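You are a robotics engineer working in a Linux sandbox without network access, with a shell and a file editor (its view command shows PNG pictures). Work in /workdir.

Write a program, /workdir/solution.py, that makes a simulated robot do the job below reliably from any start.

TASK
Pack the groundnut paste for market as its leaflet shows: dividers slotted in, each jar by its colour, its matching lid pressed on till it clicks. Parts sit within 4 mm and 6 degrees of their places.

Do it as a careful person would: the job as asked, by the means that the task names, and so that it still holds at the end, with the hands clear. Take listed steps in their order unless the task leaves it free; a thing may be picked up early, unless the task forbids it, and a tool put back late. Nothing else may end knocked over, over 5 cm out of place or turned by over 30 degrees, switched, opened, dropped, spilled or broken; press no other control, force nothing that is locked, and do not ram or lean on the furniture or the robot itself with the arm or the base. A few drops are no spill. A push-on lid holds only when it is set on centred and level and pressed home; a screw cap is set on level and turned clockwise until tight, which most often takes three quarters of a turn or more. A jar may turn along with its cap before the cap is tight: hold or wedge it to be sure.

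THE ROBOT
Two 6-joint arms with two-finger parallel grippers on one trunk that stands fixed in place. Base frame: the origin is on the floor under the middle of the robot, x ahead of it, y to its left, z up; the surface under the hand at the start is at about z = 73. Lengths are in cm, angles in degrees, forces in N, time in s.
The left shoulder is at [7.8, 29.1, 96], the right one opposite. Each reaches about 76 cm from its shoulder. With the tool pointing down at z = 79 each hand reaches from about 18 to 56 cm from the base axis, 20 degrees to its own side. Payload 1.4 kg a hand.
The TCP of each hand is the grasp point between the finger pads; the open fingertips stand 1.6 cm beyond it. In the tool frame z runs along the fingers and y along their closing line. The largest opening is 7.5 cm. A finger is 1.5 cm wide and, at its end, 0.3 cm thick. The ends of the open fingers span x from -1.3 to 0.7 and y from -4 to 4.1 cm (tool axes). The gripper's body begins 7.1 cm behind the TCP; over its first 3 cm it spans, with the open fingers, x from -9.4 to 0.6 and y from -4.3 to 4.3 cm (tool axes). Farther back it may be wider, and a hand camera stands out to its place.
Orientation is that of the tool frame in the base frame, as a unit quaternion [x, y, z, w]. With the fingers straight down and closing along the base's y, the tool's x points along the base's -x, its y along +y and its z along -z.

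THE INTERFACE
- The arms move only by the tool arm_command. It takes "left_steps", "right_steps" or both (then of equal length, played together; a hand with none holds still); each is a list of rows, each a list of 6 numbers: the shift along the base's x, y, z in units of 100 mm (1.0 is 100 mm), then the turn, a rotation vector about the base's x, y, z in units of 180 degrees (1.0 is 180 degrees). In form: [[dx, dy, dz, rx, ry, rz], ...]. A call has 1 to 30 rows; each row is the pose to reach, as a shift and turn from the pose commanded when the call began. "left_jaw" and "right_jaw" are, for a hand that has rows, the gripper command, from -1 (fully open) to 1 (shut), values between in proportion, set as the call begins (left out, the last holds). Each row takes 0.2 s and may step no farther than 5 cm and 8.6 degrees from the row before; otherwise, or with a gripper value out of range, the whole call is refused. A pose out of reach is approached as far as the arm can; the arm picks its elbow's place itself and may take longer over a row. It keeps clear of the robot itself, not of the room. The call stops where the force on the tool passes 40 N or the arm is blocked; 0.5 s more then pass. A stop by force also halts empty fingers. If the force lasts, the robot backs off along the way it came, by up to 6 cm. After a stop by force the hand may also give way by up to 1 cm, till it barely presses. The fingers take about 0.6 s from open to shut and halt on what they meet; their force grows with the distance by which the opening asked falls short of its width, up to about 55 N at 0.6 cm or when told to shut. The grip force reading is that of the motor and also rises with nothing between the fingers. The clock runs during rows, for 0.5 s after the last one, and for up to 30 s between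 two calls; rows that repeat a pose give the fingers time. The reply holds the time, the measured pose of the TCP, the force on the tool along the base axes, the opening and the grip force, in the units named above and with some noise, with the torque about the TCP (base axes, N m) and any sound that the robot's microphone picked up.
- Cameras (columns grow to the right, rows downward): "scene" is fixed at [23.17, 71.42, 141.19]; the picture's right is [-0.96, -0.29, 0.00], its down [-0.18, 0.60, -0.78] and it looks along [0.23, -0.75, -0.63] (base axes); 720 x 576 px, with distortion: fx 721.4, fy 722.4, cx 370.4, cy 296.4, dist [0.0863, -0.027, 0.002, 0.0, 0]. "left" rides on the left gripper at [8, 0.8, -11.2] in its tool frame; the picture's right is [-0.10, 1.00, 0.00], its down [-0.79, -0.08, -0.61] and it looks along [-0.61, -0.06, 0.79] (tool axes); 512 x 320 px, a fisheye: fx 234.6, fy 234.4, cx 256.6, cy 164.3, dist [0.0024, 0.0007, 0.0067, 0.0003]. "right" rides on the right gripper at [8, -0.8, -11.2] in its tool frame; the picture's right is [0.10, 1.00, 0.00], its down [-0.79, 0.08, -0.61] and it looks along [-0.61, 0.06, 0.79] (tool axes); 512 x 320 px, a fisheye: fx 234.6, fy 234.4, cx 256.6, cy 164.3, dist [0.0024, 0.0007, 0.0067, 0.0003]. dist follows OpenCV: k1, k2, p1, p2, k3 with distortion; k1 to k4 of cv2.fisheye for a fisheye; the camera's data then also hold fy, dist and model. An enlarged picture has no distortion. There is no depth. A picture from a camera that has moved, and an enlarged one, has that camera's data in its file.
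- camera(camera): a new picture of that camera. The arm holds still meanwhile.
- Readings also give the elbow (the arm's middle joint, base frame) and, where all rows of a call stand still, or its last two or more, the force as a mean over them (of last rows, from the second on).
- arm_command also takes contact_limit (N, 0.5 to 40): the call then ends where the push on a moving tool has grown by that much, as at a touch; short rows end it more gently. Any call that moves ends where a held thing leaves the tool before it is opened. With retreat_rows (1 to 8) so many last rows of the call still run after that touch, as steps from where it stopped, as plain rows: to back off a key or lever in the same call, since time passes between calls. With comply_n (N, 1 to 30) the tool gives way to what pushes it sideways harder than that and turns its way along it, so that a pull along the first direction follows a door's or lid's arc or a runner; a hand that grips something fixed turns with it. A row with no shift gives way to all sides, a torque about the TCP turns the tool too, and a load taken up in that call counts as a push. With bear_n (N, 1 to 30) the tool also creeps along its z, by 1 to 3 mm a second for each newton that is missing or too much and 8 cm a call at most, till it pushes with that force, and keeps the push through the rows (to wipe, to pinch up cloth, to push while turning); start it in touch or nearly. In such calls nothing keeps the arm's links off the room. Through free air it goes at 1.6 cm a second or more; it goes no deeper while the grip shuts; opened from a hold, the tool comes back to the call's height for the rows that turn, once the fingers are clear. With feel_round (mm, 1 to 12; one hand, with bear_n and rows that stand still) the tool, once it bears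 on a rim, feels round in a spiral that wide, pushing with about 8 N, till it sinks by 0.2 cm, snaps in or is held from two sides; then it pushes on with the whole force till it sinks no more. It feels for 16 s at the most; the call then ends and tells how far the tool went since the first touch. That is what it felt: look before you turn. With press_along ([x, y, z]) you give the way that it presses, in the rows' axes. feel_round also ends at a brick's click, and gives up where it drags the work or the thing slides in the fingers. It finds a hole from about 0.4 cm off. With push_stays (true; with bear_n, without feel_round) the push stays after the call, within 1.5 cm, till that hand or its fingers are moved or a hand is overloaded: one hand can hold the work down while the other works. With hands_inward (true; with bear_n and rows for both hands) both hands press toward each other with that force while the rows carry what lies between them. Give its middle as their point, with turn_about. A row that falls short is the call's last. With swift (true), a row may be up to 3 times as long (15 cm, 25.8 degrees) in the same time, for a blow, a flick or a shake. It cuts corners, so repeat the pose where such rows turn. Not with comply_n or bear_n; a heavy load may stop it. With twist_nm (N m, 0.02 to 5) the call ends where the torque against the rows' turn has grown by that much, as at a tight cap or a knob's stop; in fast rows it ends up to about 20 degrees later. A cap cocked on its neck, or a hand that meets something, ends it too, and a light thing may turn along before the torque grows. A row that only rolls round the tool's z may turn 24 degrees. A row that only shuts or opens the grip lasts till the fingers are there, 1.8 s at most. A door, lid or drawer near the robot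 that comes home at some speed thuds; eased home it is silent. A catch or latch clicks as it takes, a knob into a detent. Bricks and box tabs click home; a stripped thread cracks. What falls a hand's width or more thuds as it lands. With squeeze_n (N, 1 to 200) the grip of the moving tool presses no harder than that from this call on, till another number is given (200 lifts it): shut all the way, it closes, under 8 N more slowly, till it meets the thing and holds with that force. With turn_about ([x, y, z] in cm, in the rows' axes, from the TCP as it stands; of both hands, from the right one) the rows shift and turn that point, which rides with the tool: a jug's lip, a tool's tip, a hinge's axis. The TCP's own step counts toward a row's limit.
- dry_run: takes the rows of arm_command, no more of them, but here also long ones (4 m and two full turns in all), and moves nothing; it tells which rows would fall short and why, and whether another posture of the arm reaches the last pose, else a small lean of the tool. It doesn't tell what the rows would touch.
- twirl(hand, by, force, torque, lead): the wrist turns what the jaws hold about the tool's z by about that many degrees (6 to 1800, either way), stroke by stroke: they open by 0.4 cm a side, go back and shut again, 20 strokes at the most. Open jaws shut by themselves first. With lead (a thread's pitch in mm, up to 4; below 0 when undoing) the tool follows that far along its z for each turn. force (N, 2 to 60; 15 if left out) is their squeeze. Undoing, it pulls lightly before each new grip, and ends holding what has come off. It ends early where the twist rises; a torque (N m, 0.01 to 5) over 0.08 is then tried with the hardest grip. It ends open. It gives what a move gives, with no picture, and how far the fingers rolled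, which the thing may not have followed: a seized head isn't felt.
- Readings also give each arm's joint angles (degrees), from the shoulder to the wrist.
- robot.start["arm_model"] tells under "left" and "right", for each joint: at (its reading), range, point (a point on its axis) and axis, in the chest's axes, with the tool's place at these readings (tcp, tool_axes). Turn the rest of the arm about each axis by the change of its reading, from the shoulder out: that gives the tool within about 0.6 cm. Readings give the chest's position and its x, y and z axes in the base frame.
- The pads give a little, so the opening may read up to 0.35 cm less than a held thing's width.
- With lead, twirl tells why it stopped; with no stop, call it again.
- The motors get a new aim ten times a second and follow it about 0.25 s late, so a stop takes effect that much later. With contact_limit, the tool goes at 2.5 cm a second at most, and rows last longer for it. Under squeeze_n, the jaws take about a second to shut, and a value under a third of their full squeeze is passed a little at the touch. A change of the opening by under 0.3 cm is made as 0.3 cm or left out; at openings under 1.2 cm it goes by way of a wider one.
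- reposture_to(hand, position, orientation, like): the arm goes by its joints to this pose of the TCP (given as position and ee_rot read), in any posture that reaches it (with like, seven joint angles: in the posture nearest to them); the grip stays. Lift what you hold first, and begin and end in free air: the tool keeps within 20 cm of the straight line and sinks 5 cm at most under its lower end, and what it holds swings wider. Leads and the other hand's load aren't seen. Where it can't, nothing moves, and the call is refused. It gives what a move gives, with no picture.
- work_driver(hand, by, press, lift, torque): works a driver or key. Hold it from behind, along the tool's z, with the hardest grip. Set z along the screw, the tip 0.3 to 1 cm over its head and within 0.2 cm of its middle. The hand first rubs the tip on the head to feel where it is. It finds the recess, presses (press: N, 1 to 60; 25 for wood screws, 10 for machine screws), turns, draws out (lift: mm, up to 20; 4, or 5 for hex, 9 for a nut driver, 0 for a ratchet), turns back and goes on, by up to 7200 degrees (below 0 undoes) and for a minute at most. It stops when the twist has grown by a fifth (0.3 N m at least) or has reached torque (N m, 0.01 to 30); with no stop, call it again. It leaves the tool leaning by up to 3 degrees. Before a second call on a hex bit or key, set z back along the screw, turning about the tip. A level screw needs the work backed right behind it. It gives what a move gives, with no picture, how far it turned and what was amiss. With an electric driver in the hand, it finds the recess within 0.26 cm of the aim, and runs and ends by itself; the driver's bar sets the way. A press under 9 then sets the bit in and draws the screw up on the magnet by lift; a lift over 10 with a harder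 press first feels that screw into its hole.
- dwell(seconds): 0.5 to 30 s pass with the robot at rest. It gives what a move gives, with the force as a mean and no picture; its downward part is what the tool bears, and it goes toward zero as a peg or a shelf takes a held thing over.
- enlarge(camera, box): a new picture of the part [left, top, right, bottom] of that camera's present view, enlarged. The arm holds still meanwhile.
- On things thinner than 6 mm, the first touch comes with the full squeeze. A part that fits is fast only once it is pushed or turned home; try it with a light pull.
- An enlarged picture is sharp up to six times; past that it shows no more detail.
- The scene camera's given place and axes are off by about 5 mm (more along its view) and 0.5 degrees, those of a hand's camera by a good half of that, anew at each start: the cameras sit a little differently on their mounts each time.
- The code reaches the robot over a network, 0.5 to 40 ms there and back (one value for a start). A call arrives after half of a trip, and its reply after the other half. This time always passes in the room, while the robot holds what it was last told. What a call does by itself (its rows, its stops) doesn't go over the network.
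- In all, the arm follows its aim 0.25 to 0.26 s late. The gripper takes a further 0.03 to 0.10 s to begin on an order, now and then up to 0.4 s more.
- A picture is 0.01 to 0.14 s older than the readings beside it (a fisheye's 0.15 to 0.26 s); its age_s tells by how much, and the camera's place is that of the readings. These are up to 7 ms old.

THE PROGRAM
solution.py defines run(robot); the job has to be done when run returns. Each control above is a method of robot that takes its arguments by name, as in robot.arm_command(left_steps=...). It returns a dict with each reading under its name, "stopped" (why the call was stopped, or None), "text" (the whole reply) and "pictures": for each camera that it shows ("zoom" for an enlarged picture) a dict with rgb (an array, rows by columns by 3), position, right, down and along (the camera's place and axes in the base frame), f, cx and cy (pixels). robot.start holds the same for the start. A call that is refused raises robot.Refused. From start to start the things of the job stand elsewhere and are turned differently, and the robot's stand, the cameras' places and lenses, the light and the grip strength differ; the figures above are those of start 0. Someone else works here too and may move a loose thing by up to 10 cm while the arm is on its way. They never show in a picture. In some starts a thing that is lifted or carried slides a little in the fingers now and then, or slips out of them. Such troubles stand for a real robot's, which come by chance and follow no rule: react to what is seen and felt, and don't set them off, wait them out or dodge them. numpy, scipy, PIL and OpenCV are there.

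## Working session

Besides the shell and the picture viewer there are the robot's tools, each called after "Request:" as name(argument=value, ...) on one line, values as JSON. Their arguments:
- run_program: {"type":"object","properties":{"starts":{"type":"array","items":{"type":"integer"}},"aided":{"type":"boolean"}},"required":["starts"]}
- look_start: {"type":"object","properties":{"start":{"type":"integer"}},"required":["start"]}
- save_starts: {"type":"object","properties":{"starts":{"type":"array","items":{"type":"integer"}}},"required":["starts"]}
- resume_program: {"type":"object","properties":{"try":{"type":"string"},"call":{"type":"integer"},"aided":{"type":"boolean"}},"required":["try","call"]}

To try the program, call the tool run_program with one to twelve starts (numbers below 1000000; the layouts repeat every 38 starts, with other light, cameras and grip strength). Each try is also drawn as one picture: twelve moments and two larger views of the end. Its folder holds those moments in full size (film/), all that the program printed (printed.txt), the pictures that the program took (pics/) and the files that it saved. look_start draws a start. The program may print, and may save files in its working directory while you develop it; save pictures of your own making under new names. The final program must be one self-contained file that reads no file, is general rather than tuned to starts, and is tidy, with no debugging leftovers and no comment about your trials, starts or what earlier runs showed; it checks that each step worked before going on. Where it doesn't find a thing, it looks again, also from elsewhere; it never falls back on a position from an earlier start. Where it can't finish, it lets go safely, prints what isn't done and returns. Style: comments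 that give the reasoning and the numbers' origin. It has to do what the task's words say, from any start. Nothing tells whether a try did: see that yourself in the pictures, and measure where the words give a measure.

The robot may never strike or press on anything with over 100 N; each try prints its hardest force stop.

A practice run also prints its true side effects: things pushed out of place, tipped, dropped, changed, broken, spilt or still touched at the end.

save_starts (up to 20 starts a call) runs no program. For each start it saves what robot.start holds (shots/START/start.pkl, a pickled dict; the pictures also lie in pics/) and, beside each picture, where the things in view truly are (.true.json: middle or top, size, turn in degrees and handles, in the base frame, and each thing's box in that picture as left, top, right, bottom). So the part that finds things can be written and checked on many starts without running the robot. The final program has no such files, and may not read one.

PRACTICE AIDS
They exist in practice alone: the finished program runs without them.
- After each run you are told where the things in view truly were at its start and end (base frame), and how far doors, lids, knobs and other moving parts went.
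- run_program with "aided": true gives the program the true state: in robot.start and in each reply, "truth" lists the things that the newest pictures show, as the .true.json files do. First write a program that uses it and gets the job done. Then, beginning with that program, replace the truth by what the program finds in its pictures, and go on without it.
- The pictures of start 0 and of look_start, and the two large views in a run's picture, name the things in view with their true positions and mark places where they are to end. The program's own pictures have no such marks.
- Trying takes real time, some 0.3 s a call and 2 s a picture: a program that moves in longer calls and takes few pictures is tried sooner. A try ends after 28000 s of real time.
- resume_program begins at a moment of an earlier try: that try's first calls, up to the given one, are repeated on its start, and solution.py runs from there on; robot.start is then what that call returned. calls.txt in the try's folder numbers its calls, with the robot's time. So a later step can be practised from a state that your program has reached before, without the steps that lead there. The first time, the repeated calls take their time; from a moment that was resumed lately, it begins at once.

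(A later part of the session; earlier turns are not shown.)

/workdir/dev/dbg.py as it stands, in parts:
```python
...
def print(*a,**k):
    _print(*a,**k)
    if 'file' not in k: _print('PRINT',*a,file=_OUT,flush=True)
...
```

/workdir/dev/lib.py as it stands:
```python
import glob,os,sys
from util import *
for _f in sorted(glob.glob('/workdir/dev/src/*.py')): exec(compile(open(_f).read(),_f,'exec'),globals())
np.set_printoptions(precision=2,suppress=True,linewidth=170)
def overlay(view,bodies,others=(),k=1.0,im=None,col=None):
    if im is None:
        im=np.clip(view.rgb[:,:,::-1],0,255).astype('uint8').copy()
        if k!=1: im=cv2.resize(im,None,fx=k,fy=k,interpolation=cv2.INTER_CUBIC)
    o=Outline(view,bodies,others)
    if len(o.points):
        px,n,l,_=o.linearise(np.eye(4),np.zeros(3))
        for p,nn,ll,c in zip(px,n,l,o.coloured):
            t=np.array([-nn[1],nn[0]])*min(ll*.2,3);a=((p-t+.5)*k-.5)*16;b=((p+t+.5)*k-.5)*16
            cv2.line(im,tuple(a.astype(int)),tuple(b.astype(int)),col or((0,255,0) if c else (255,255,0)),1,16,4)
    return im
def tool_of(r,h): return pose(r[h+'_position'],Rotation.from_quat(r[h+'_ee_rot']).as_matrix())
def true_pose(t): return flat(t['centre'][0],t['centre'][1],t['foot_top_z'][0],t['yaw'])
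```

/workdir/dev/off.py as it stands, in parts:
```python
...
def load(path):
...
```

View /workdir/runs/047_start26/film.png

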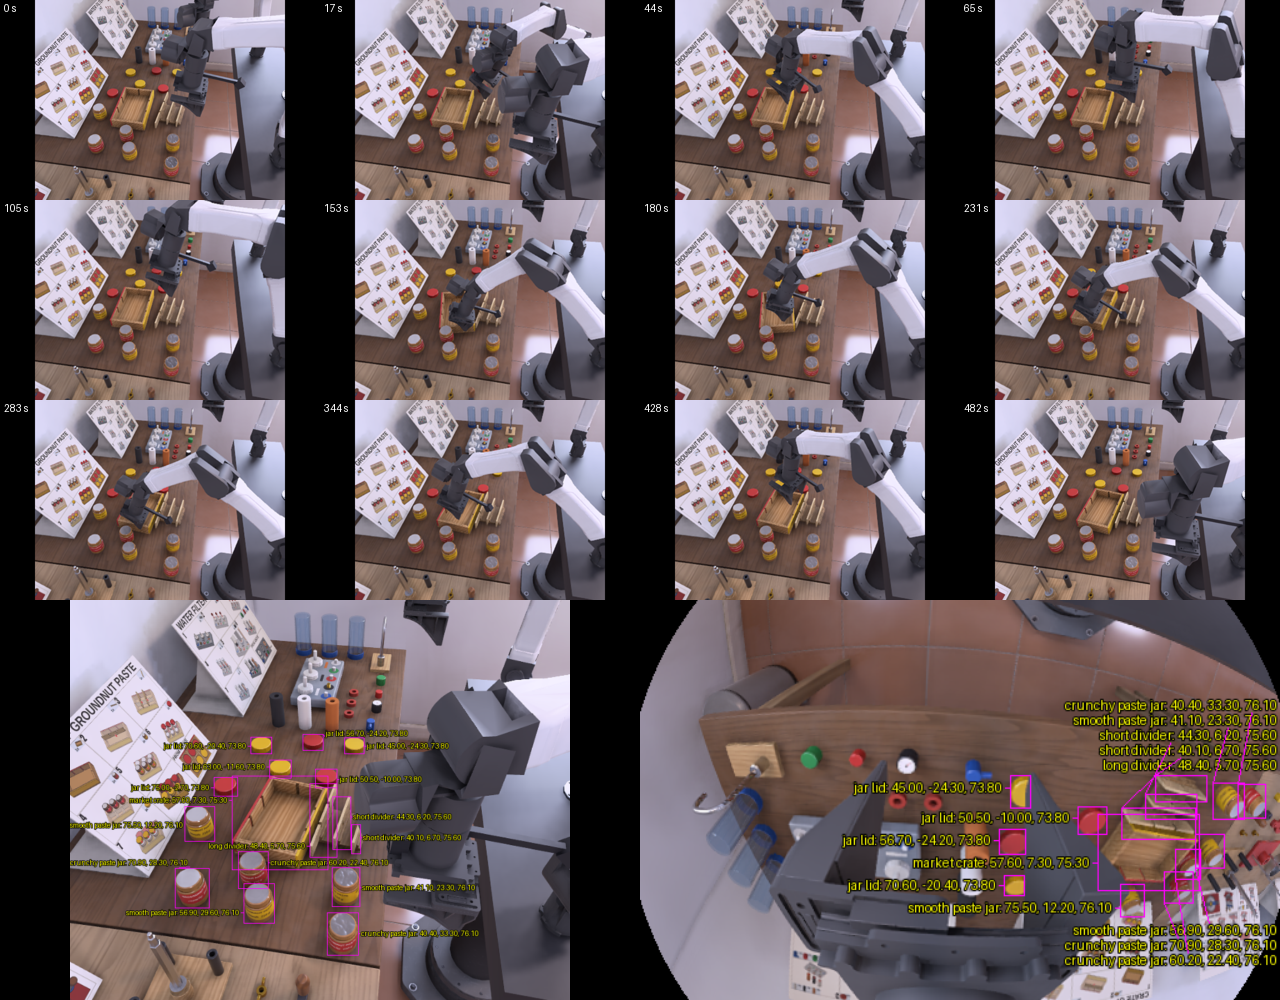

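```bash
cd /workdir/dev; grep -n "PLAN\|TROUBLE\|RELAY" ../runs/047_start18/log.txt | cut -c1-150 | head -50; echo; grep -n "PLAN" ../runs/047_start37/log.txt | tail -8; ls ../runs/047_start18/ ../runs/047_start18/film
```

```text
23:PLAN long divider [42.12  2.43] [0. 0.] left 19 -5.0 -70 1.8 call 45
53:PLAN short divider [34.09 -1.13] [3.3 0. ] left 19 -2.6 -70 1.1 call 94
82:PLAN short divider [38.   -0.04] [-3.3  0. ] left 12 -2.6 -71 1.0 call 138
116:PLAN fetch [68.29 -2.03] [5.8] right 49 call 192
121:TROUBLE the yellow lid needs another hold [('fetch_far_thing', 2351), ('carry_aside', 2317), ('take', 1714), ('grip', 1678)] call 197
122:PLAN drag [68.83 -0.41] [-1.22 -6.89] right 51 call 201
126:PLAN red jar [38.57 31.98] [6.6 3.3] left 32 0.0 83 3.9 call 214
150:PLAN red jar [62.83 27.34] [-6.6  3.3] left 26 0.0 -3 1.1 call 251
177:PLAN red jar [51.11 23.65] [0.  3.3] left 26 0.0 -8 1.0 call 288
214:PLAN yellow jar [68.55 11.77] [-6.6 -3.3] left 45 0.0 -36 7.2 call 341
217:TROUBLE the yellow jar needs another hold [('<genexpr>', 2492), ('advance', 2457), ('take', 1714), ('grip', 1678)] call 345
218:PLAN yellow jar [68.44 11.13] [-6.6 -3.3] left 49 0.0 -47 8.1 call 347
227:TROUBLE the fingers closed to 4.58 cm on the yellow jar [('<genexpr>', 2492), ('advance', 2457), ('take', 1714), ('grip', 1702)] call 363
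229:PLAN yellow jar [67.31 11.08] [-6.6 -3.3] left 45 0.0 -37 8.8 call 377
236:  RELAY [40.4 12. ]
238:PLAN yellow jar [40.8  11.85] [-6.6 -3.3] left 19 0.0 -28 1.0 call 399
264:PLAN yellow jar [38.06 21.51] [ 6.6 -3.3] left 19 0.0 -15 0.5 call 437
289:PLAN yellow jar [53.83 33.3 ] [ 0.  -3.3] left 19 0.0 4 2.4 call 477
326:PLAN red lid [ 61.59 -11.99] [6.6 3.3] right 32 0.0 18 2.7 call 531
360:PLAN red lid [ 41.13 -15.63] [0.  3.3] left 26 0.0 -52 1.2 call 579
411:PLAN red lid [ 59.58 -19.36] [-6.6  3.3] right 19 0.0 11 9.6 call 645
419:  RELAY [ 42.  -10.4]
421:PLAN red lid [ 42.14 -10.54] [-6.6  3.3] left 19 0.0 -48 0.8 call 668
464:PLAN yellow lid [ 74.14 -23.53] [-6.6 -3.3] right 49 0.0 5 10.7 call 727
467:TROUBLE the yellow lid needs another hold [('<genexpr>', 2492), ('advance', 2457), ('take', 1714), ('grip', 1678)] call 732
468:PLAN drag [ 75.96 -21.65] [-13.   0.] right 56 call 736
472:PLAN yellow lid [66.36 -7.9 ] [-6.6 -3.3] right 41 0.0 20 6.0 call 749
480:  RELAY [43.6 -8.8]
482:PLAN yellow lid [43.87 -8.65] [-6.6 -3.3] left 19 0.0 -46 0.8 call 771
514:PLAN yellow lid [ 38.86 -23.73] [ 6.6 -3.3] right 26 0.0 1 2.6 call 819
542:PLAN yellow lid [66.48 -6.91] [ 0.  -3.3] right 41 0.0 21 5.7 call 858
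545:TROUBLE the yellow lid is not where it was [('take', 1714), ('grip', 1670), ('look', 1661), ('sight', 1119)] call 862
547:PLAN yellow lid [ 73.75 -21.84] [ 0.  -3.3] right 49 0.0 7 9.1 call 875
550:TROUBLE the yellow lid needs another hold [('<genexpr>', 2492), ('advance', 2457), ('take', 1714), ('grip', 1678)] call 879
551:PLAN drag [ 75.86 -22.08] [-13.   0.] right 56 call 883
555:PLAN yellow lid [ 61.99 -22.36] [ 0.  -3.3] right 26 0.0 -2 3.1 call 896
562:  RELAY [43.6 -8.8]
564:PLAN yellow lid [43.8  -8.87] [ 0.  -3.3] left 19 0.0 -46 0.3 call 918
610:PLAN fix [56.51  2.16] [6.6 3.3] left 32 0.0 -29 1.08 call 980
625:PLAN fix [49.58 15.08] [-6.6 -3.3] left 19 0.0 -29 0.24333333333333335 call 1005
638:PLAN fix [49.59  8.61] [ 0.  -3.3] left 12 0.0 -36 0.2033333333333333 call 1025
663:PLAN fix [55.98  8.64] [0.  3.3] left 26 0.0 -33 0.5233333333333333 call 1062

413:PLAN yellow lid [ 43.82 -12.34] [ 6.6 -3.3] right 12 0.0 25 0.3 call 592
442:PLAN yellow lid [ 58.09 -22.84] [ 0.  -3.3] right 19 0.0 8 2.3 call 633
472:PLAN yellow lid [23.96 -8.01] [-6.6 -3.3] left 12 0.0 -85 0.8 call 675
476:PLAN yellow lid [23.75 -7.81] [-6.6 -3.3] left 12 0.0 -85 1.2 call 685
480:PLAN yellow lid [23.82 -7.75] [-6.6 -3.3] left 12 0.0 -85 1.0 call 694
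489:PLAN yellow lid [23.99 -7.72] [-6.6 -3.3] left 12 0.0 -85 0.8 call 710
493:PLAN yellow lid [23.92 -7.7 ] [-6.6 -3.3] left 12 0.0 -85 0.8 call 719
497:PLAN yellow lid [24.   -7.65] [-6.6 -3.3] left 12 0.0 -84 0.8 call 728
../runs/047_start18/:
L1001.pkl
L1005.pkl
L1008.pkl
L101.pkl
L1011.pkl
L1014.pkl
L1017.pkl
L1021.pkl
L1025.pkl
L1029.pkl
L1032.pkl
L1035.pkl
L1039.pkl
L104.pkl
L1042.pkl
L1046.pkl
L1050.pkl
L1054.pkl
L1058.pkl
L1062.pkl
L1066.pkl
L1069.pkl
L1072.pkl
L1075.pkl
L1079.pkl
L108.pkl
L1083.pkl
L1087.pkl
L1091.pkl
L1095.pkl
L1099.pkl
L111.pkl
L114.pkl
L117.pkl
L120.pkl
L124.pkl
L128.pkl
L131.pkl
L134.pkl
L138.pkl
L141.pkl
L144.pkl
L147.pkl
L151.pkl
L155.pkl
L159.pkl
L162.pkl
L165.pkl
L168.pkl
L171.pkl
L174.pkl
L179.pkl
L184.pkl
L188.pkl
L192.pkl
L197.pkl
L205.pkl
L214.pkl
L219.pkl
L222.pkl
L225.pkl
L229.pkl
L233.pkl
L237.pkl
L240.pkl
L243.pkl
L247.pkl
L251.pkl
L255.pkl
L258.pkl
L261.pkl
L265.pkl
L269.pkl
L272.pkl
L275.pkl
L278.pkl
L281.pkl
L284.pkl
L288.pkl
L292.pkl
L295.pkl
L298.pkl
L302.pkl
L306.pkl
L310.pkl
L313.pkl
L316.pkl
L319.pkl
L322.pkl
L325.pkl
L329.pkl
L333.pkl
L337.pkl
L341.pkl
L345.pkl
L351.pkl
L354.pkl
L357.pkl
L362.pkl
L381.pkl
L384.pkl
L387.pkl
L391.pkl
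L395.pkl
L403.pkl
L406.pkl
L409.pkl
L413.pkl
L417.pkl
L421.pkl
L424.pkl
L427.pkl
L430.pkl
L433.pkl
L437.pkl
L441.pkl
L444.pkl
L447.pkl
L451.pkl
L455.pkl
L459.pkl
L463.pkl
L466.pkl
L469.pkl
L473.pkl
L477.pkl
L480.pkl
L483.pkl
L486.pkl
L49.pkl
L490.pkl
L494.pkl
L500.pkl
L503.pkl
L506.pkl
L509.pkl
L512.pkl
L515.pkl
L519.pkl
L52.pkl
L523.pkl
L527.pkl
L531.pkl
L535.pkl
L538.pkl
L541.pkl
L545.pkl
L55.pkl
L550.pkl
L556.pkl
L559.pkl
L562.pkl
L565.pkl
L568.pkl
L572.pkl
L579.pkl
L584.pkl
L587.pkl
L59.pkl
L590.pkl
L594.pkl
L598.pkl
L604.pkl
L607.pkl
L610.pkl
L613.pkl
L616.pkl
L619.pkl
L623.pkl
L626.pkl
L629.pkl
L63.pkl
L632.pkl
L636.pkl
L645.pkl
L650.pkl
L653.pkl
L656.pkl
L66.pkl
L660.pkl
L664.pkl
L673.pkl
L676.pkl
L679.pkl
L683.pkl
L687.pkl
L69.pkl
L691.pkl
L694.pkl
L697.pkl
L700.pkl
L703.pkl
L707.pkl
L714.pkl
L719.pkl
L72.pkl
L723.pkl
L727.pkl
L732.pkl
L740.pkl
L749.pkl
L75.pkl
L753.pkl
L756.pkl
L759.pkl
L763.pkl
L767.pkl
L776.pkl
L779.pkl
L78.pkl
L782.pkl
L786.pkl
L790.pkl
L796.pkl
L799.pkl
L802.pkl
L805.pkl
L808.pkl
L812.pkl
L819.pkl
L82.pkl
L824.pkl
L827.pkl
L830.pkl
L834.pkl
L838.pkl
L841.pkl
L844.pkl
L847.pkl
L851.pkl
L858.pkl
L86.pkl
L862.pkl
L879.pkl
L886.pkl
L896.pkl
L90.pkl
L900.pkl
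L903.pkl
L906.pkl
L910.pkl
L914.pkl
L922.pkl
L925.pkl
L928.pkl
L932.pkl
L936.pkl
L94.pkl
L940.pkl
L943.pkl
L946.pkl
L949.pkl
L952.pkl
L955.pkl
L959.pkl
L968.pkl
L972.pkl
L976.pkl
L98.pkl
L980.pkl
L984.pkl
L987.pkl
L990.pkl
L993.pkl
L997.pkl
calls.txt
f0001.jpg
f0002.jpg
f0003.jpg
f0004.jpg
f0005.jpg
f0006.jpg
f0007.jpg
f0008.jpg
f0009.jpg
f0010.jpg
f0011.jpg
f0012.jpg
f0013.jpg
f0014.jpg
f0015.jpg
f0016.jpg
f0017.jpg
f0018.jpg
f0019.jpg
f0020.jpg
f0021.jpg
f0022.jpg
f0023.jpg
f0024.jpg
f0025.jpg
f0026.jpg
f0027.jpg
f0028.jpg
f0029.jpg
f0030.jpg
f0031.jpg
f0032.jpg
f0033.jpg
f0034.jpg
f0035.jpg
f0036.jpg
f0037.jpg
f0038.jpg
f0039.jpg
f0040.jpg
f0041.jpg
f0042.jpg
f0043.jpg
f0044.jpg
f0045.jpg
f0046.jpg
f0047.jpg
f0048.jpg
f0049.jpg
f0050.jpg
f0051.jpg
f0052.jpg
f0053.jpg
f0054.jpg
f0055.jpg
f0056.jpg
f0057.jpg
f0058.jpg
f0059.jpg
f0060.jpg
f0061.jpg
f0062.jpg
f0063.jpg
f0064.jpg
f0065.jpg
f0066.jpg
f0067.jpg
f0068.jpg
f0069.jpg
f0070.jpg
f0071.jpg
f0072.jpg
f0073.jpg
f0074.jpg
f0075.jpg
f0076.jpg
f0077.jpg
f0078.jpg
f0079.jpg
f0080.jpg
f0081.jpg
f0082.jpg
f0083.jpg
f0084.jpg
f0085.jpg
f0086.jpg
f0087.jpg
f0088.jpg
f0089.jpg
f0090.jpg
f0091.jpg
f0092.jpg
f0093.jpg
f0094.jpg
f0095.jpg
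f0096.jpg
f0097.jpg
f0098.jpg
f0099.jpg
f0100.jpg
f0101.jpg
f0102.jpg
f0103.jpg
f0104.jpg
f0105.jpg
f0106.jpg
f0107.jpg
f0108.jpg
f0109.jpg
f0110.jpg
f0111.jpg
f0112.jpg
f0113.jpg
f0114.jpg
f0115.jpg
f0116.jpg
f0117.jpg
f0118.jpg
f0119.jpg
f0120.jpg
f0121.jpg
f0122.jpg
f0123.jpg
f0124.jpg
f0125.jpg
f0126.jpg
f0127.jpg
f0128.jpg
f0129.jpg
f0130.jpg
f0131.jpg
f0132.jpg
f0133.jpg
f0134.jpg
f0135.jpg
f0136.jpg
f0137.jpg
f0138.jpg
f0139.jpg
f0140.jpg
f0141.jpg
f0142.jpg
f0143.jpg
f0144.jpg
f0145.jpg
f0146.jpg
f0147.jpg
f0148.jpg
f0149.jpg
f0150.jpg
f0151.jpg
f0152.jpg
f0153.jpg
f0154.jpg
f0155.jpg
f0156.jpg
f0157.jpg
f0158.jpg
f0159.jpg
f0160.jpg
f0161.jpg
f0162.jpg
f0163.jpg
f0164.jpg
f0165.jpg
f0166.jpg
f0167.jpg
f0168.jpg
f0169.jpg
f0170.jpg
f0171.jpg
f0172.jpg
f0173.jpg
f0174.jpg
f0175.jpg
f0176.jpg
f0177.jpg
f0178.jpg
f0179.jpg
f0180.jpg
f0181.jpg
f0182.jpg
f0183.jpg
f0184.jpg
f0185.jpg
f0186.jpg
f0187.jpg
f0188.jpg
f0189.jpg
f0190.jpg
f0191.jpg
f0192.jpg
f0193.jpg
f0194.jpg
f0195.jpg
f0196.jpg
f0197.jpg
f0198.jpg
f0199.jpg
f0200.jpg
f0201.jpg
f0202.jpg
f0203.jpg
f0204.jpg
f0205.jpg
f0206.jpg
f0207.jpg
f0208.jpg
f0209.jpg
f0210.jpg
f0211.jpg
f0212.jpg
f0213.jpg
f0214.jpg
f0215.jpg
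f0216.jpg
f0217.jpg
f0218.jpg
f0219.jpg
f0220.jpg
f0221.jpg
f0222.jpg
f0223.jpg
f0224.jpg
f0225.jpg
f0226.jpg
f0227.jpg
f0228.jpg
f0229.jpg
f0230.jpg
f0231.jpg
f0232.jpg
f0233.jpg
f0234.jpg
f0235.jpg
f0236.jpg
f0237.jpg
f0238.jpg
f0239.jpg
f0240.jpg
f0241.jpg
f0242.jpg
f0243.jpg
f0244.jpg
f0245.jpg
f0246.jpg
f0247.jpg
f0248.jpg
f0249.jpg
f0250.jpg
f0251.jpg
f0252.jpg
f0253.jpg
f0254.jpg
f0255.jpg
f0256.jpg
f0257.jpg
f0258.jpg
f0259.jpg
f0260.jpg
f0261.jpg
f0262.jpg
f0263.jpg
f0264.jpg
f0265.jpg
f0266.jpg
f0267.jpg
f0268.jpg
f0269.jpg
f0270.jpg
f0271.jpg
f0272.jpg
f0273.jpg
f0274.jpg
f0275.jpg
f0276.jpg
f0277.jpg
f0278.jpg
f0279.jpg
f0280.jpg
f0281.jpg
f0282.jpg
f0283.jpg
f0284.jpg
f0285.jpg
f0286.jpg
f0287.jpg
f0288.jpg
f0289.jpg
f0290.jpg
f0291.jpg
f0292.jpg
f0293.jpg
f0294.jpg
f0295.jpg
f0296.jpg
f0297.jpg
f0298.jpg
f0299.jpg
f0300.jpg
f0301.jpg
f0302.jpg
f0303.jpg
f0304.jpg
f0305.jpg
f0306.jpg
f0307.jpg
f0308.jpg
f0309.jpg
f0310.jpg
f0311.jpg
f0312.jpg
f0313.jpg
f0314.jpg
f0315.jpg
f0316.jpg
f0317.jpg
f0318.jpg
f0319.jpg
f0320.jpg
f0321.jpg
f0322.jpg
f0323.jpg
f0324.jpg
f0325.jpg
f0326.jpg
f0327.jpg
f0328.jpg
f0329.jpg
f0330.jpg
f0331.jpg
f0332.jpg
f0333.jpg
f0334.jpg
f0335.jpg
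f0336.jpg
f0337.jpg
f0338.jpg
f0339.jpg
f0340.jpg
f0341.jpg
f0342.jpg
f0343.jpg
f0344.jpg
f0345.jpg
f0346.jpg
f0347.jpg
f0348.jpg
f0349.jpg
f0350.jpg
f0351.jpg
f0352.jpg
f0353.jpg
f0354.jpg
f0355.jpg
f0356.jpg
f0357.jpg
f0358.jpg
f0359.jpg
f0360.jpg
f0361.jpg
f0362.jpg
f0363.jpg
f0364.jpg
f0365.jpg
f0366.jpg
f0367.jpg
f0368.jpg
f0369.jpg
f0370.jpg
f0371.jpg
f0372.jpg
f0373.jpg
f0374.jpg
f0375.jpg
f0376.jpg
f0377.jpg
f0378.jpg
f0379.jpg
f0380.jpg
f0381.jpg
f0382.jpg
f0383.jpg
f0384.jpg
f0385.jpg
f0386.jpg
f0387.jpg
f0388.jpg
f0389.jpg
f0390.jpg
f0391.jpg
f0392.jpg
f0393.jpg
f0394.jpg
f0395.jpg
f0396.jpg
f0397.jpg
f0398.jpg
f0399.jpg
f0400.jpg
f0401.jpg
f0402.jpg
f0403.jpg
f0404.jpg
f0405.jpg
f0406.jpg
f0407.jpg
f0408.jpg
f0409.jpg
f0410.jpg
f0411.jpg
f0412.jpg
f0413.jpg
f0414.jpg
f0415.jpg
f0416.jpg
f0417.jpg
film
film.png
log.pkl
log.txt
pics
printed.txt
s1005.pkl
s1025.pkl
s1062.pkl
s138.pkl
s192.pkl
s201.pkl
s214.pkl
s251.pkl
s288.pkl
s341.pkl
s347.pkl
s377.pkl
s399.pkl
s437.pkl
s45.pkl
s477.pkl
s531.pkl
s579.pkl
s645.pkl
s668.pkl
s727.pkl
s736.pkl
s749.pkl
s771.pkl
s819.pkl
s858.pkl
s875.pkl
s883.pkl
s896.pkl
s918.pkl
s94.pkl
s980.pkl
solution.py

../runs/047_start18/film:
00_0s.png
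01_54s.png
02_138s.png
03_228s.png
04_362s.png
05_566s.png
06_791s.png
07_1031s.png
08_1274s.png
09_1574s.png
10_1942s.png
11_2268s.png
```

View /workdir/runs/047_start18/film.png

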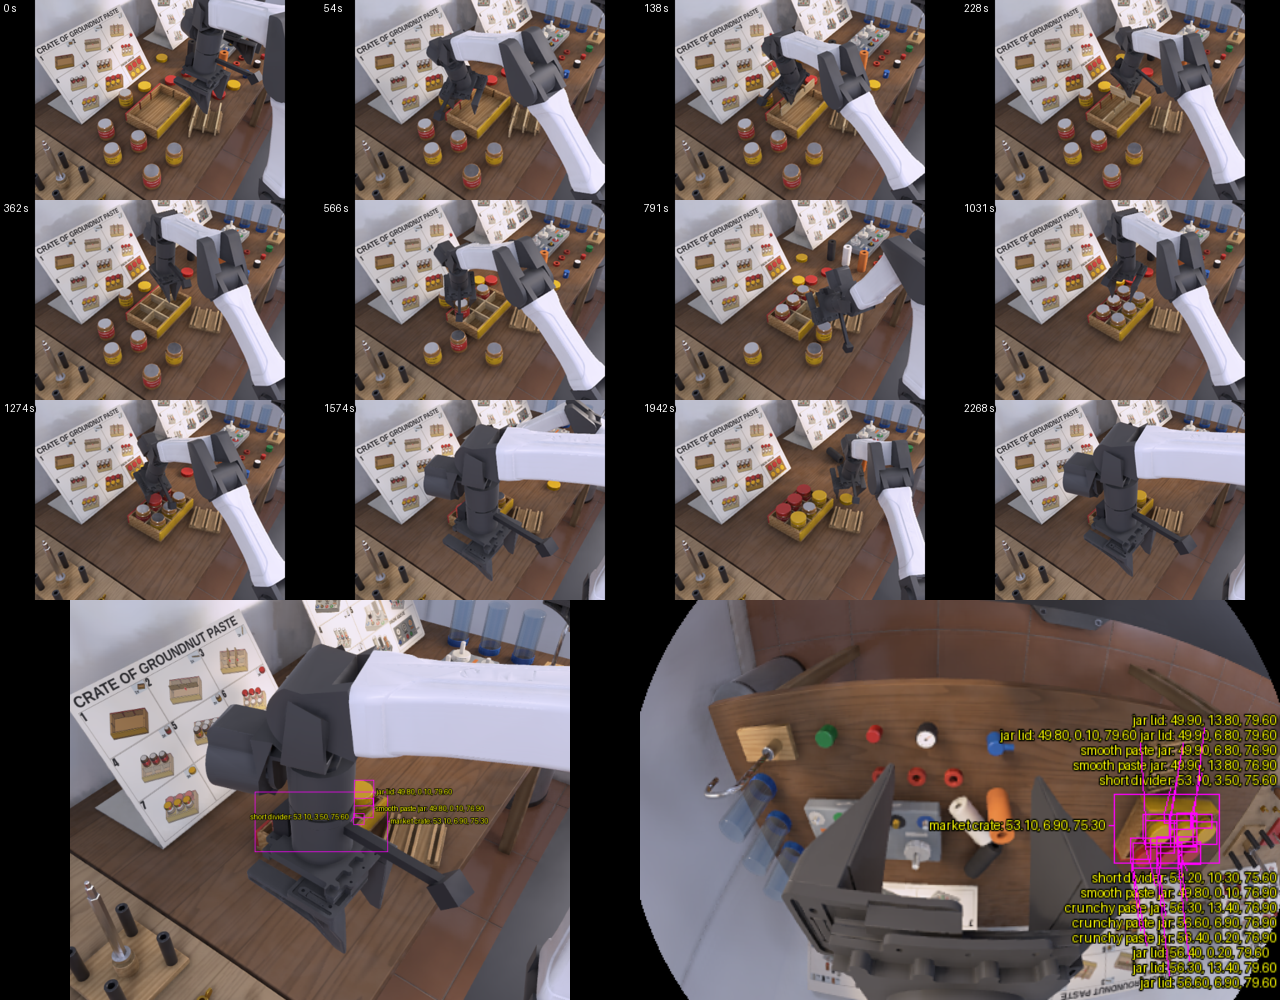

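```bash
cd /workdir/dev; sed -n '116,126p;464,474p;542,558p' ../runs/047_start18/log.txt | sed 's/  */ /g' | cut -c1-200; cat dbg.py | head -80; cat src/50_world.py
```

```text
PLAN fetch [68.29 -2.03] [5.8] right 49 call 192
 [69] yellow lid score 0.67 n 51 z 1.8 [-0.07 0.07 0. 0.54 1.62 0.16]
 [70] yellow jar score 0.66 n 140 z 1.6 [0.11 0.2 0. 1.06 0.36 0.19]
 [71] red lid score 0.00 n 0 z 0.0 [0. 0. 0. 0. 0. 0.]
PRINT Trouble: the yellow lid needs another hold.
TROUBLE the yellow lid needs another hold [('fetch_far_thing', 2351), ('carry_aside', 2317), ('take', 1714), ('grip', 1678)] call 197
PLAN drag [68.83 -0.41] [-1.22 -6.89] right 51 call 201
 [72] yellow lid score 0.69 n 62 z 0.5 [-0.02 -0.07 0. 0.3 -0.26 0.04]
 [73] yellow lid score 0.60 n 49 z 1.4 [-0.02 -0.07 0. -1.28 0.45 -0.06]
 DONE [66.64 -7.12]
PLAN red jar [38.57 31.98] [6.6 3.3] left 32 0.0 83 3.9 call 214
PLAN yellow lid [ 74.14 -23.53] [-6.6 -3.3] right 49 0.0 5 10.7 call 727
 [285] yellow lid score 0.70 n 51 z 2.7 [-0.08 0.12 0. 1.82 1.89 -0.09]
PRINT Trouble: the yellow lid needs another hold.
TROUBLE the yellow lid needs another hold [('<genexpr>', 2492), ('advance', 2457), ('take', 1714), ('grip', 1678)] call 732
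PLAN drag [ 75.96 -21.65] [-13. 0.] right 56 call 736
 [286] yellow lid score 0.83 n 65 z 0.5 [ 0.02 -0.06 0. -0.17 -0.22 0.11]
 [287] yellow lid score 0.80 n 36 z 6.6 [-0.03 0.09 0. 3.56 13.96 0.26]
 DONE [66.36 -7.9 ]
PLAN yellow lid [66.36 -7.9 ] [-6.6 -3.3] right 41 0.0 20 6.0 call 749
 [288] yellow lid score 0.54 n 40 z 1.2 [ 0.01 -0.07 0. 0.2 0.99 -0.21]
 [289] yellow lid score 0.00 n 0 z 0.8 [-0.04 0.18 0. 0.33 0.2 0.13]
PLAN yellow lid [66.48 -6.91] [ 0. -3.3] right 41 0.0 21 5.7 call 858
 [330] yellow lid score 0.10 n 11 z 3.5 [-0. 0.03 0. 6.44 2.4 0.96]
PRINT Trouble: the yellow lid is not where it was.
TROUBLE the yellow lid is not where it was [('take', 1714), ('grip', 1670), ('look', 1661), ('sight', 1119)] call 862
 places yellow lid 1.0l1(74,-22)
PLAN yellow lid [ 73.75 -21.84] [ 0. -3.3] right 49 0.0 7 9.1 call 875
 [331] yellow lid score 0.72 n 54 z 2.2 [-0.04 0.15 0. 2.11 -0.24 0.06]
PRINT Trouble: the yellow lid needs another hold.
TROUBLE the yellow lid needs another hold [('<genexpr>', 2492), ('advance', 2457), ('take', 1714), ('grip', 1678)] call 879
PLAN drag [ 75.86 -22.08] [-13. 0.] right 56 call 883
 [332] yellow lid score 0.89 n 66 z 0.4 [ 0.04 -0.06 0. -0.11 0.21 0.06]
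 [333] yellow lid score 0.81 n 64 z 1.0 [ 0.01 -0.1 0. -0.75 -0.49 -0.11]
 DONE [ 61.99 -22.36]
PLAN yellow lid [ 61.99 -22.36] [ 0. -3.3] right 26 0.0 -2 3.1 call 896
 [334] yellow lid score 0.71 n 59 z 0.2 [-0.03 -0.03 0. -0.15 -0.07 -0.04]
 [335] yellow lid score 0.74 n 59 z 0.8 [-0. -0. 0. 0.08 0.22 -0.01]
 [336] yellow lid score 0.72 n 56 z 0.4 [-0.04 0.09 0. 0.01 0.04 0.04]

# ---- development only
np.set_printoptions(precision=2,suppress=True,linewidth=200)
import pickle,sys,time,traceback,re
_N=[0];_LOG=[];_B=[];_OUT=open('log.txt','w');_T0=time.time()
def _overlay(view,bodies,others):
    im=np.clip(view.rgb[:,:,::-1],0,255).astype('uint8').copy()
    o=Outline(view,bodies,others)
    if len(o.points):
        px,n,l,_=o.linearise(np.eye(4),np.zeros(3))
        for p,nn,ll,c in zip(px,n,l,o.coloured):
            t=np.array([-nn[1],nn[0]])*min(ll*.15,2)
            cv2.line(im,tuple(((p-t)*16).astype(int)),tuple(((p+t)*16).astype(int)),(0,255,0) if c else (255,255,0),1,16,4)
    return im
def log(*a): print(*a,file=_OUT,flush=True)
_print=print
def print(*a,**k):
    _print(*a,**k)
    if 'file' not in k: _print('PRINT',*a,file=_OUT,flush=True)
def note(*a):
    if len(a)>1 and isinstance(a[1],Fit):
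        f=a[1]
        if a[0].startswith('find'): return
        _N[0]+=1
        log(f'    [{_N[0]}] {a[0]} score {f.score:.2f} n {f.count} z {norm(f.z):.1f}',f.spread@f.z)
        im=_overlay(f.views[-1],[(f.motion@T,s) for T,s in f.bodies],f.others)
        cv2.putText(im,f'{_N[0]} {a[0]} {f.score:.2f}',(3,14),0,.5,(0,255,0),1)
        cv2.imwrite(f'f{_N[0]:04d}.jpg',im,[1,80])
    elif a[0]=='calibrated': log('calibrated',a[1].name,a[1].offsets,a[2].state[12:],'mount',(inv(a[1].given_mount)@a[1].mount)[:3,3])
    elif a[0]=='map':
        log('map',' '.join(f'{t}({t.T[0,3]:.0f},{t.T[1,3]:.0f})' for t in a[1].things));snap(a[1])
    elif a[0]=='inspect':
        b=a[1];L=_truth();C=[flat(*t['centre'][:2],t['foot_top_z'][0],t['yaw']) for t in L if 'crate' in t['name']];o=''
        for t in b.packed():
            if t.kind in ROUND:
                o+=f" {t.kind[0]}{(misfit(t,b.crate.T@t.seat)[0]*10).round().astype(int)}"
                if C: o+=str(min((apply(inv(C[0]@t.seat),q['centre'])[:2]*10 for q in L if 'paste jar' in q['name']),key=norm).round().astype(int))
        log('INSPECT',re.sub(r'\[ ','[',re.sub(' +',' ',o)))
    elif a[0]=='places': _B[1:]=[a]
    elif a[0]=='trouble':
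        tb=traceback.extract_tb(a[1].__traceback__);log('TROUBLE',a[1],[(x.name,x.lineno) for x in tb][-4:],'call',_B[0].robot.n)
    elif a[0]=='   misfit': log(' ',*a,_true_misfit(sys._getframe(1).f_locals['self']),_B[0].robot.n)
    elif a[0]=='PLAN': log(*a,'call',_B[0].robot.n);snap(_B[0])
    else: log(' ',*a)
_locate=locate
def locate(*a):
    try: return _locate(*a)
    finally: log('  places',_B[-1][1],' '.join(f'{w:.1f}{n}({p[0]:.0f},{p[1]:.0f})' for w,n,p in _B[-1][2][:5]))
_play=Arm.play
def _p(self,path,opening=None,**o):
    try:_play(self,path,opening,**o)
    finally:
        r=self.reply;t=r['text']
        _LOG.append((self.side,self.rest.copy(),self.joints.copy(),r[self.name+'_wrist_force'],r[self.name+'_ft_torque'],r['clock'],len(path),bool(self.held)))
        snd=[l for l in t.split('\n') if 'heard' in l.lower()]
        if snd or r['stopped']: log('  SOUND/STOP',snd,r['stopped'],r['clock'],'call',self.robot.n)
Arm.play=_p
class Proxy:
    def __init__(s,r): s.r=r;s.n=0;s.start=r.start;s.Refused=r.Refused;s.truth=None
    def __getattr__(s,k):
        f=getattr(s.r,k)
        def g(**a):
            s.n+=1;r=f(**a);s.truth=r.get('truth') or s.truth;return r
        return g
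_init=Bench.__init__
def _i(self,robot): _init(self,robot);_B[:1]=[self]
Bench.__init__=_i
def snap(b,prefix='s',**extra):
    T=b.things;ix=lambda t:None if t is None else T.index(t)
    seats=[s for st in STEPS for s in st[2]]
    d=dict(n=b.robot.n,state=b.state,cov=b.cov,zone=b.zone,home=[t.home for t in T],things=[(t.kind,t.T,t.colour,ix(t.carrier),next((i for i,s in enumerate(seats) if s is t.seat),None)) for t in T],
      arms=[(a.rest,a.unsure,a.mount,a.given_mount,ix(a.held),a.grip,a.hold and (a.hold.kind,a.hold.tilt,a.hold.along,a.hold.heading)) for a in b.arms])
    pickle.dump(dict(d,**extra),open(f'{prefix}{b.robot.n}.pkl','wb'))
def unsnap(robot,path):
    d=pickle.load(open(path,'rb'));st=robot.start;seats=[s for x in STEPS for s in x[2]]
    pic=dict(position=(0,0,0),right=(1,0,0),down=(0,1,0),along=(0,0,1),f=1,cx=0,cy=0,rgb=np.zeros((4,4,3)))
    robot.start=dict(st,pictures=dict(left=pic,right=pic));b=Bench(robot);b.state[:]=d['state'];b.cov=d['cov'];b.zone=d['zone'];robot.n=d["n"]
    b.things=[Thing(k,T,c) for k,T,c,_,_ in d['things']];b.crate=b.all('crate')[0]
    for t,h in zip(b.things,d['home'] if isinstance(d['home'],list) else [d['home']]): t.home=h
    for t,(_,_,_,c,s) in zip(b.things,d['things']): t.carrier=None if c is None else b.things[c];t.seat=None if s is None else seats[s]


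# ---------------------------------------------------------------------------
# The map of the bench, and the arms' errors
# ---------------------------------------------------------------------------

# The leaflet's steps: what goes in, and its seats in the crate's frame.
STEPS = [("long", None, [flat(0, 0, FLOOR)]), ("short", None, [flat(x, 0, FLOOR, 90) for x in (-CROSS_X, CROSS_X)])] + [
    (kind, colour, [flat(x, y, z) for x in (-CELL_X, 0, CELL_X)])
    for kind, z in (("jar", FLOOR), ("lid", FLOOR + LID_SEAT)) for colour, y in (("red", CELL_Y), ("yellow", -CELL_Y))]


class Thing:
    def __init__(self, kind, T, colour=None, carrier=None):
        self.colour = colour
        self.become(kind, T)
        self.home = T               # where it stood at first
        self.carrier = carrier      # the rack or the crate that it stands in
        self.seat = None            # the place in the crate's frame that it has been packed into
        self.missing = False        # whether it has to be sought again
        self.fixes = 0              # how often it has been taken up again to be centred

    def become(self, kind, T):
        self.kind, self.T, self.solids, self.hull = kind, T, SHAPES[kind](self.colour), HULLS[kind]
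        self.height = max(solid.corners[:, 2].max() for solid in self.hull)

    def __str__(self):
        names = {"long": "long divider", "short": "short divider", "capped": "jar with its lid", "fallen": "jar on its side"}
        return f"{self.colour or ''} {names.get(self.kind, self.kind)}".strip()


def upright(T):
    """The nearest pose that stands on the table."""
    return flat(*T[:2, 3], TABLE, yaw_of(T))


class Bench:
    """Knows where things are, and learns the arms' errors from every sight of the crate.

    A Kalman filter holds the joint offsets of both arms and the crate's x, y and yaw.
    """

    def __init__(self, robot):
        self.robot = robot
        self.arms = [Arm(robot, "left"), Arm(robot, "right")]
        self.state = np.zeros(15)
        self.cov = np.diag(np.square([1.0, 1.5, 1.5, 3.0, 2.0, 3.5] * 2 + [0.0] * 3))
        for i, arm in enumerate(self.arms):
            arm.offsets = self.state[6 * i:6 * i + 6]
        self.crate, self.things = None, []
        self.zone = np.zeros((0, 2))    # where the job's things stood at first
        self.failures = []              # the tool poses of grasps that went wrong

    def all(self, kind, colour=None):
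        return [thing for thing in self.things if thing.kind == kind and colour in (None, thing.colour)]

    def loose(self, kind, colour=None):
        return [thing for thing in self.all(kind, colour) if thing.seat is None]

    def packed(self):
        return [thing for thing in self.things if thing.seat is not None and thing.carrier]

    def open_seats(self, kind, seats):
        taken = [thing.seat for thing in self.packed() if thing.kind == kind]
        taken += [thing.seat @ pose(LID_SEAT * UP) for thing in self.all("capped") if kind == "lid"]
        return [seat for seat in seats if all(gap(seat, other)[0] > 1 for other in taken)]

    def family(self, thing):
        """A thing and all that stands in it."""
        return [thing] + [other for other in self.things if other.carrier is thing]

    def bodies(self, *but):
        return [(thing.T, thing.solids) for thing in self.things if thing not in but] + [(np.eye(4), [SLAB_MASK])]

    def move(self, thing, T):
        motion = T @ inv(thing.T)
        for member in self.family(thing):
            member.T = motion @ member.T

    @contextlib.contextmanager
    def imagine(self, thing, T):
        """Has a thing stand elsewhere on the map for a while."""
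        before = thing.T
        self.move(thing, T)
        try:
            yield
        finally:
            self.move(thing, before)

    @contextlib.contextmanager
    def only(self, things):
        """Has the map hold just these things for a while."""
        before, self.things = self.things, things
        try:
            yield
        finally:
            self.things = before

    def put_crate(self, T):
        self.move(self.crate, T)
        self.state[12:] = T[0, 3], T[1, 3], yaw_of(T)

    def loosen_crate(self, shift, angle):
        """The crate may have moved by so much."""
        self.cov[12:, 12:] += np.diag(np.square([shift, shift, angle]))

    def sight_crate(self, view, arm, hiding=()):
        """Fits the crate, updates the filter and the view, and leaves the crate as this view shows it."""
        arm.place(view)
        self.move(self.crate, flat(*self.state[12:14], TABLE, self.state[14]))
        pivot, first, q = self.crate.T[:3, 3] + RIM * UP, 6 * self.arms.index(arm), view.joints + arm.offsets
        # The twist by which each number of the state would move the crate in the view.
        H = np.zeros((6, 15))
        H[[3, 4, 2], [12, 13, 14]] = 1
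        for j, e in enumerate(np.eye(6)):
            M = forward(arm.side, q + 0.01 * e) @ inv(forward(arm.side, q))
            H[:, first + j] = -np.r_[rotvec(M[:3, :3]), apply(M, pivot) - pivot] / 0.01
        # Three cases: the joints' usual play, which no offset explains; more play; a crate that has moved.
        covs, roots = [], []
        for play, shift, angle in ((0.15, 0.05, 0.1), (0.45, 0.2, 0.5), (0.2, 2.0, 6.0)):
            covs.append(self.cov + np.diag(np.square([0.0] * 12 + [shift, shift, angle])))
            roots.append(np.linalg.cholesky(H @ covs[-1] @ H.T + np.diag(np.square([2.5 * play] * 3 + [play] * 3))))
        # Jars hide most of the walls from a low camera, but not the dividers, which sit to within 1 mm.
        frame = [self.crate] + [thing for thing in self.packed() if thing.kind not in ROUND]
        others = self.bodies(*frame) + list(hiding)
        fit, case = best_fit([view], [(thing.T, thing.solids) for thing in frame], others, pivot, roots, 0.62)
        note(f"crate{case}", fit)
        # Shifted by a whole cell the crate still scores up to 0.6, so a big change needs a clear fit.
        if fit.score < (0.43, 0.52, 0.62)[case] or fit.count < 25:
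            raise Lost(self.crate)
        seen = inv(view.T) @ fit.motion @ self.crate.T
        gain = covs[case] @ H.T @ inv(roots[case]).T
        self.state += gain @ fit.z
        self.cov = covs[case] - gain @ (np.eye(6) - fit.cov) @ gain.T
        # The offsets change a little with posture and load.
        self.cov[first:first + 6, first:first + 6] += np.eye(6) * 0.05 ** 2
        arm.place(view)
        self.move(self.crate, view.T @ seen)

    def sight(self, views, thing, shift, lean=0.4, lift=0.15):
        """Finds a standing thing again that is known to within about `shift`."""
        family, yaw = self.family(thing), 0 if thing.kind in ROUND else 3
        spreads = [spread([lean, lean, yaw * size], [size, size, lift + size / 5]) for size in (shift, 2 * shift + 0.2)]
        fit, wide = best_fit(views, [(member.T, member.solids) for member in family], self.bodies(*family),
                          thing.T[:3, 3] + UP, spreads, 0.62)
        note(str(thing), fit)
        # A jar's brown edges hardly show on the table, and in the crate half of them lie in the dark.
        least = 0.2 if thing.seat is not None else 0.3 if thing.kind in ("jar", "fallen") else 0.45
        # A wide search may settle on a neighbour, so it has to do better.
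        if fit.score < least + 0.12 * wide * (shift > 0.5) or fit.count < 12:
            raise Lost(thing)
        self.move(thing, fit.motion @ thing.T)

    def sight_held(self, view, arm):
        """Follows how the held thing sits in the fingers. Gives how well this view shows it there."""
        if arm.held.kind in ROUND:
            return fit_grip(arm, [view.carried(arm.tool, self.bodies(arm.held))], [SNUG, (0.5, 5)])
        # A divider is seen edge on, and edges behind it can pass for its ends. So only small
        # changes are sought, and they have to show before three backgrounds.
        arm.views = arm.views[-2:] + [view.carried(arm.tool, [])]
        fit_grip(arm, arm.views, [SNUG])
        return grip_fit(arm, arm.views[-1:], *SNUG).score


# How far a thing usually slides and turns in the fingers from one look to the next.
SNUG = (0.08, 1.0)


def grip_fit(arm, views, slide, pitch):
    """Fits the held thing to views in the tool's frame.

    It can slide along the pads and turn about the pinch; the pads keep it from leaning toward either of them.
    """
    thing, across, up = arm.held, np.array([0.0, 1.0, 0.0]), arm.grip[:3, 2]
    # A divider may be lighter or darker than what lies behind it, so its colour is left open.
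    solids, swing = (thing.solids, 0) if thing.kind in ROUND else (divider_shape(LENGTH[thing.kind], "table"), 0.2)
    axes = np.kron(np.eye(2), np.c_[np.cross(across, up), across, up])
    return Fit(views, [(arm.grip, solids)], [], np.array(PINCH), axes @ spread([0, pitch, swing], [slide, 0.06, slide]))


def fit_grip(arm, views, plays):
    """Takes over the narrowest of these fits, unless a wider one is clearly better. Gives its score."""
    fits = [grip_fit(arm, views, *play) for play in plays]
    fit = max(fits, key=lambda fit: fit.score - 0.04 * fits.index(fit))
    note("held " + str(arm.held), fit, fits)
    arm.grip = fit.motion @ arm.grip
    arm.held.T = arm.tool @ arm.grip
    return fit.score
```

```bash
cd /workdir/dev; cat dry.py; cat top2.py | head -40; cat off.py; python3 - <<'E'
import json,glob
print(glob.glob('/workdir/shots/18/pics/*'))
d=json.load(open(glob.glob('/workdir/shots/18/pics/*scene*.true.json')[0]))
print([t['name'] for t in (d if isinstance(d,list) else d['things'])])
E
```

```text
# plan the whole job on true layouts, without a robot
from reach import *
import lib,time,multiprocessing as mp
def _take(b,t,h): h.arm.held,h.arm.hold,t.carrier=t,h,None
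def _down(b,h,spot): h.arm.held.T=spot;h.arm.held=None;O[-1]+='>'
def _drag(b,l,shift,arm,tool,tip): O.append(f'[drag{l.T[:2,3].round()}{shift[:2].round()}{arm.name[0]}{180-tilt_of(tool):.0f}]');l.T=shifted(l.T,shift)
def _shift(b,goals):
    for g in goals:
        w,h=wall_hold(b,g)
        if h: O.append(f'[shift{(g-b.crate.home)[:2,3].round()}{wrap(yaw_of(g)-yaw_of(b.crate.home)):.0f}{h.arm.name[0]}{h.tilt}]');b.move(b.crate,g);return True
    return False
lib.shift_crate=_shift
def _slide(b,h,hold,goal): O.append(f'[rack{(goal-h.carrier.T)[:2,3].round()}{hold.arm.name[0]}{hold.tilt}]');b.move(h.carrier,goal)
lib.slide=_slide;lib.Bench.sight=lambda *a,**k:None;lib.Arm.look=lambda *a:None
lib.take,lib.set_down,lib.drag=_take,_down,_drag;O=[]
def one(s):
    o=O;o.clear();lib.note=lambda *a:o.append(f'[{a[1]}{a[2].round()}{a[3].round(1)}{a[4][0]}{a[5]}]') if a[0]=='PLAN' and isinstance(a[1],str) else None
    b=bench_of(s);b.zone=np.array([t.T[:2,3] for t in b.things]);rack=b.all('rack')[0];t0=time.time()
    for i,t in enumerate(b.all('lid')): t.colour=COLOURS[i<3]
    for t in b.things:
        if t.kind in('long','short'): t.carrier=rack
    try:
        for kind,col,seats in STEPS:
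            n=0
            while b.open_seats(kind,seats):
                n+=1;assert n<12
                if kind in ROUND and fetch_far_thing(b): continue
                if kind not in ROUND and push_near_rack(b): continue
                if kind not in ROUND and fetch_far_crate(b): continue
                t,h,seat=choose(b,b.loose(kind,col),b.open_seats(kind,seats));o.append(f'{h.arm.name[0]}{h.tilt}')
                spot=route(b,t,{h.key:h},best_holds(b,t,b.crate.T@seat,LEAVE[kind]))[2]
                if spot is not None: t.T=spot;o[-1]+='>';continue
                t.T=b.crate.T@seat;t.seat=seat;t.carrier=b.crate
    except Exception as e: o.append('FAIL '+repr(e))
    return re.sub(r'\.(?=[ \]])','',re.sub(' +',' ',f'{s} '+' '.join(o)+f' t{time.time()-t0:.0f}'))
import re
if __name__=='__main__':
    with mp.Pool(2) as p:
        for r in p.imap(one,list(map(int,sys.argv[1:])) or range(38)): print(r,flush=True)
from reach import *
ims=[]
for s in map(int,sys.argv[1:]):
    b=bench_of(s);im=np.full((400,520,3),255,np.uint8);f=lambda p:(int(260-p[1]*5.5),int(400-(p[0]-18)*5.5))
    for t in b.things:
        if t.kind in ROUND: cv2.circle(im,f(t.T[:2,3]),15,(0,0,200) if t.kind=='jar' else (200,100,0),1)
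        else:
            for h in t.hull:
                P=apply(t.T,h.corners)[:,:2];cv2.polylines(im,[np.array([f(p) for p in P[ConvexHull(P).vertices]])],True,(0,0,0))
    for sd in(1,-1):
        for r in (55,65): cv2.circle(im,f(shoulder(sd)),int(r*5.5),(0,180,0))
    cv2.putText(im,str(s),(5,20),0,.7,(0,0,0),2);ims.append(im)
sheet(ims,3,'v/a.png')
from lib import *
import pickle,json
def note(*a):
    if len(a)>1 and isinstance(a[1],Fit): FITS.append(a)
import lib;lib.note=note;FITS=[]
SEATS=[s for x in STEPS for s in x[2]]
_P={}
def pic(run,at):
    if run not in _P: _P[run]=[(f,json.load(open(f))) for f in glob.glob(f'{run}/pics/*_zoom.json')]
    f,p=min(_P[run],key=lambda e:norm(e[1]['position']-at));return dict(p,rgb=cv2.imread(f[:-4]+'png')[:,:,::-1])
def load(path):
    d=pickle.load(open(path,'rb'));b=Bench.__new__(Bench);b.state=d['state'];b.cov=d['cov'];b.zone=d['zone'];b.arms=[];b.failures=[]
    b.things=[Thing(k,T,c) for k,T,c,_,_ in d['things']];b.crate=b.all('crate')[0]
    for t,(_,_,_,c,s) in zip(b.things,d['things']): t.carrier=None if c is None else b.things[c];t.seat=None if s is None else SEATS[s]
    for i,(name,x) in enumerate(zip(('left','right'),d['arms'])):
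        a=Arm.__new__(Arm);a.name=name;a.side=1-2*i;a.offsets=b.state[6*i:6*i+6];(a.rest,a.unsure,a.mount,a.given_mount,h,a.grip,ho)=x
        a.joints=a.rest;a.opening=7.5;a.views=[];a.held=None if h is None else b.things[h];a.hold=ho and Hold(ho[0],(a,ho[1],ho[2]),ho[3]);b.arms.append(a)
    if 'arm' not in d: return b
    a=b.arms[d['arm']=='right'];a.joints=d['joints'];a.opening=d['opening']
    v=View(pic(os.path.dirname(path),(forward(a.side,a.joints)@a.given_mount)[:3,3]));v.joints=d['joints'];a.place(v)
    return b,a,v,d
def looks(pat,who=None):
    for f in sorted(glob.glob(f'/workdir/runs/{pat}/L*.pkl'),key=lambda f:(os.path.dirname(f),int(f.split('/L')[-1][:-4]))):
        d=pickle.load(open(f,'rb'))
        if who is None or who(d): yield f
def held_kind(d):
    h=d['arms'][d['arm']=='right'][4];return None if h is None else d['things'][h][0]
def true_of(d,kind,p):
    return min((t for t in d['truth'] if kind in t['name'] and 'rack' not in t['name']),key=lambda t:norm(t['centre']-p),default=None)
def true_crate(d):
    t=true_of(d,'crate',np.zeros(3));return t and flat(*t['centre'][:2],t['foot_top_z'][0],t['yaw'])
['/workdir/shots/18/pics/000_scene.png', '/workdir/shots/18/pics/000_left.json', '/workdir/shots/18/pics/000_left.png', '/workdir/shots/18/pics/000_scene.json', '/workdir/shots/18/pics/000_scene.true.json', '/workdir/shots/18/pics/000_right.true.json', '/workdir/shots/18/pics/000_right.png', '/workdir/shots/18/pics/000_left.true.json', '/workdir/shots/18/pics/000_right.json']
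['market crate', 'long divider', 'short divider', 'short divider', 'smooth paste jar', 'smooth paste jar', 'smooth paste jar', 'crunchy paste jar', 'crunchy paste jar', 'crunchy paste jar', 'jar lid', 'jar lid', 'jar lid', 'jar lid', 'jar lid', 'jar lid']
```

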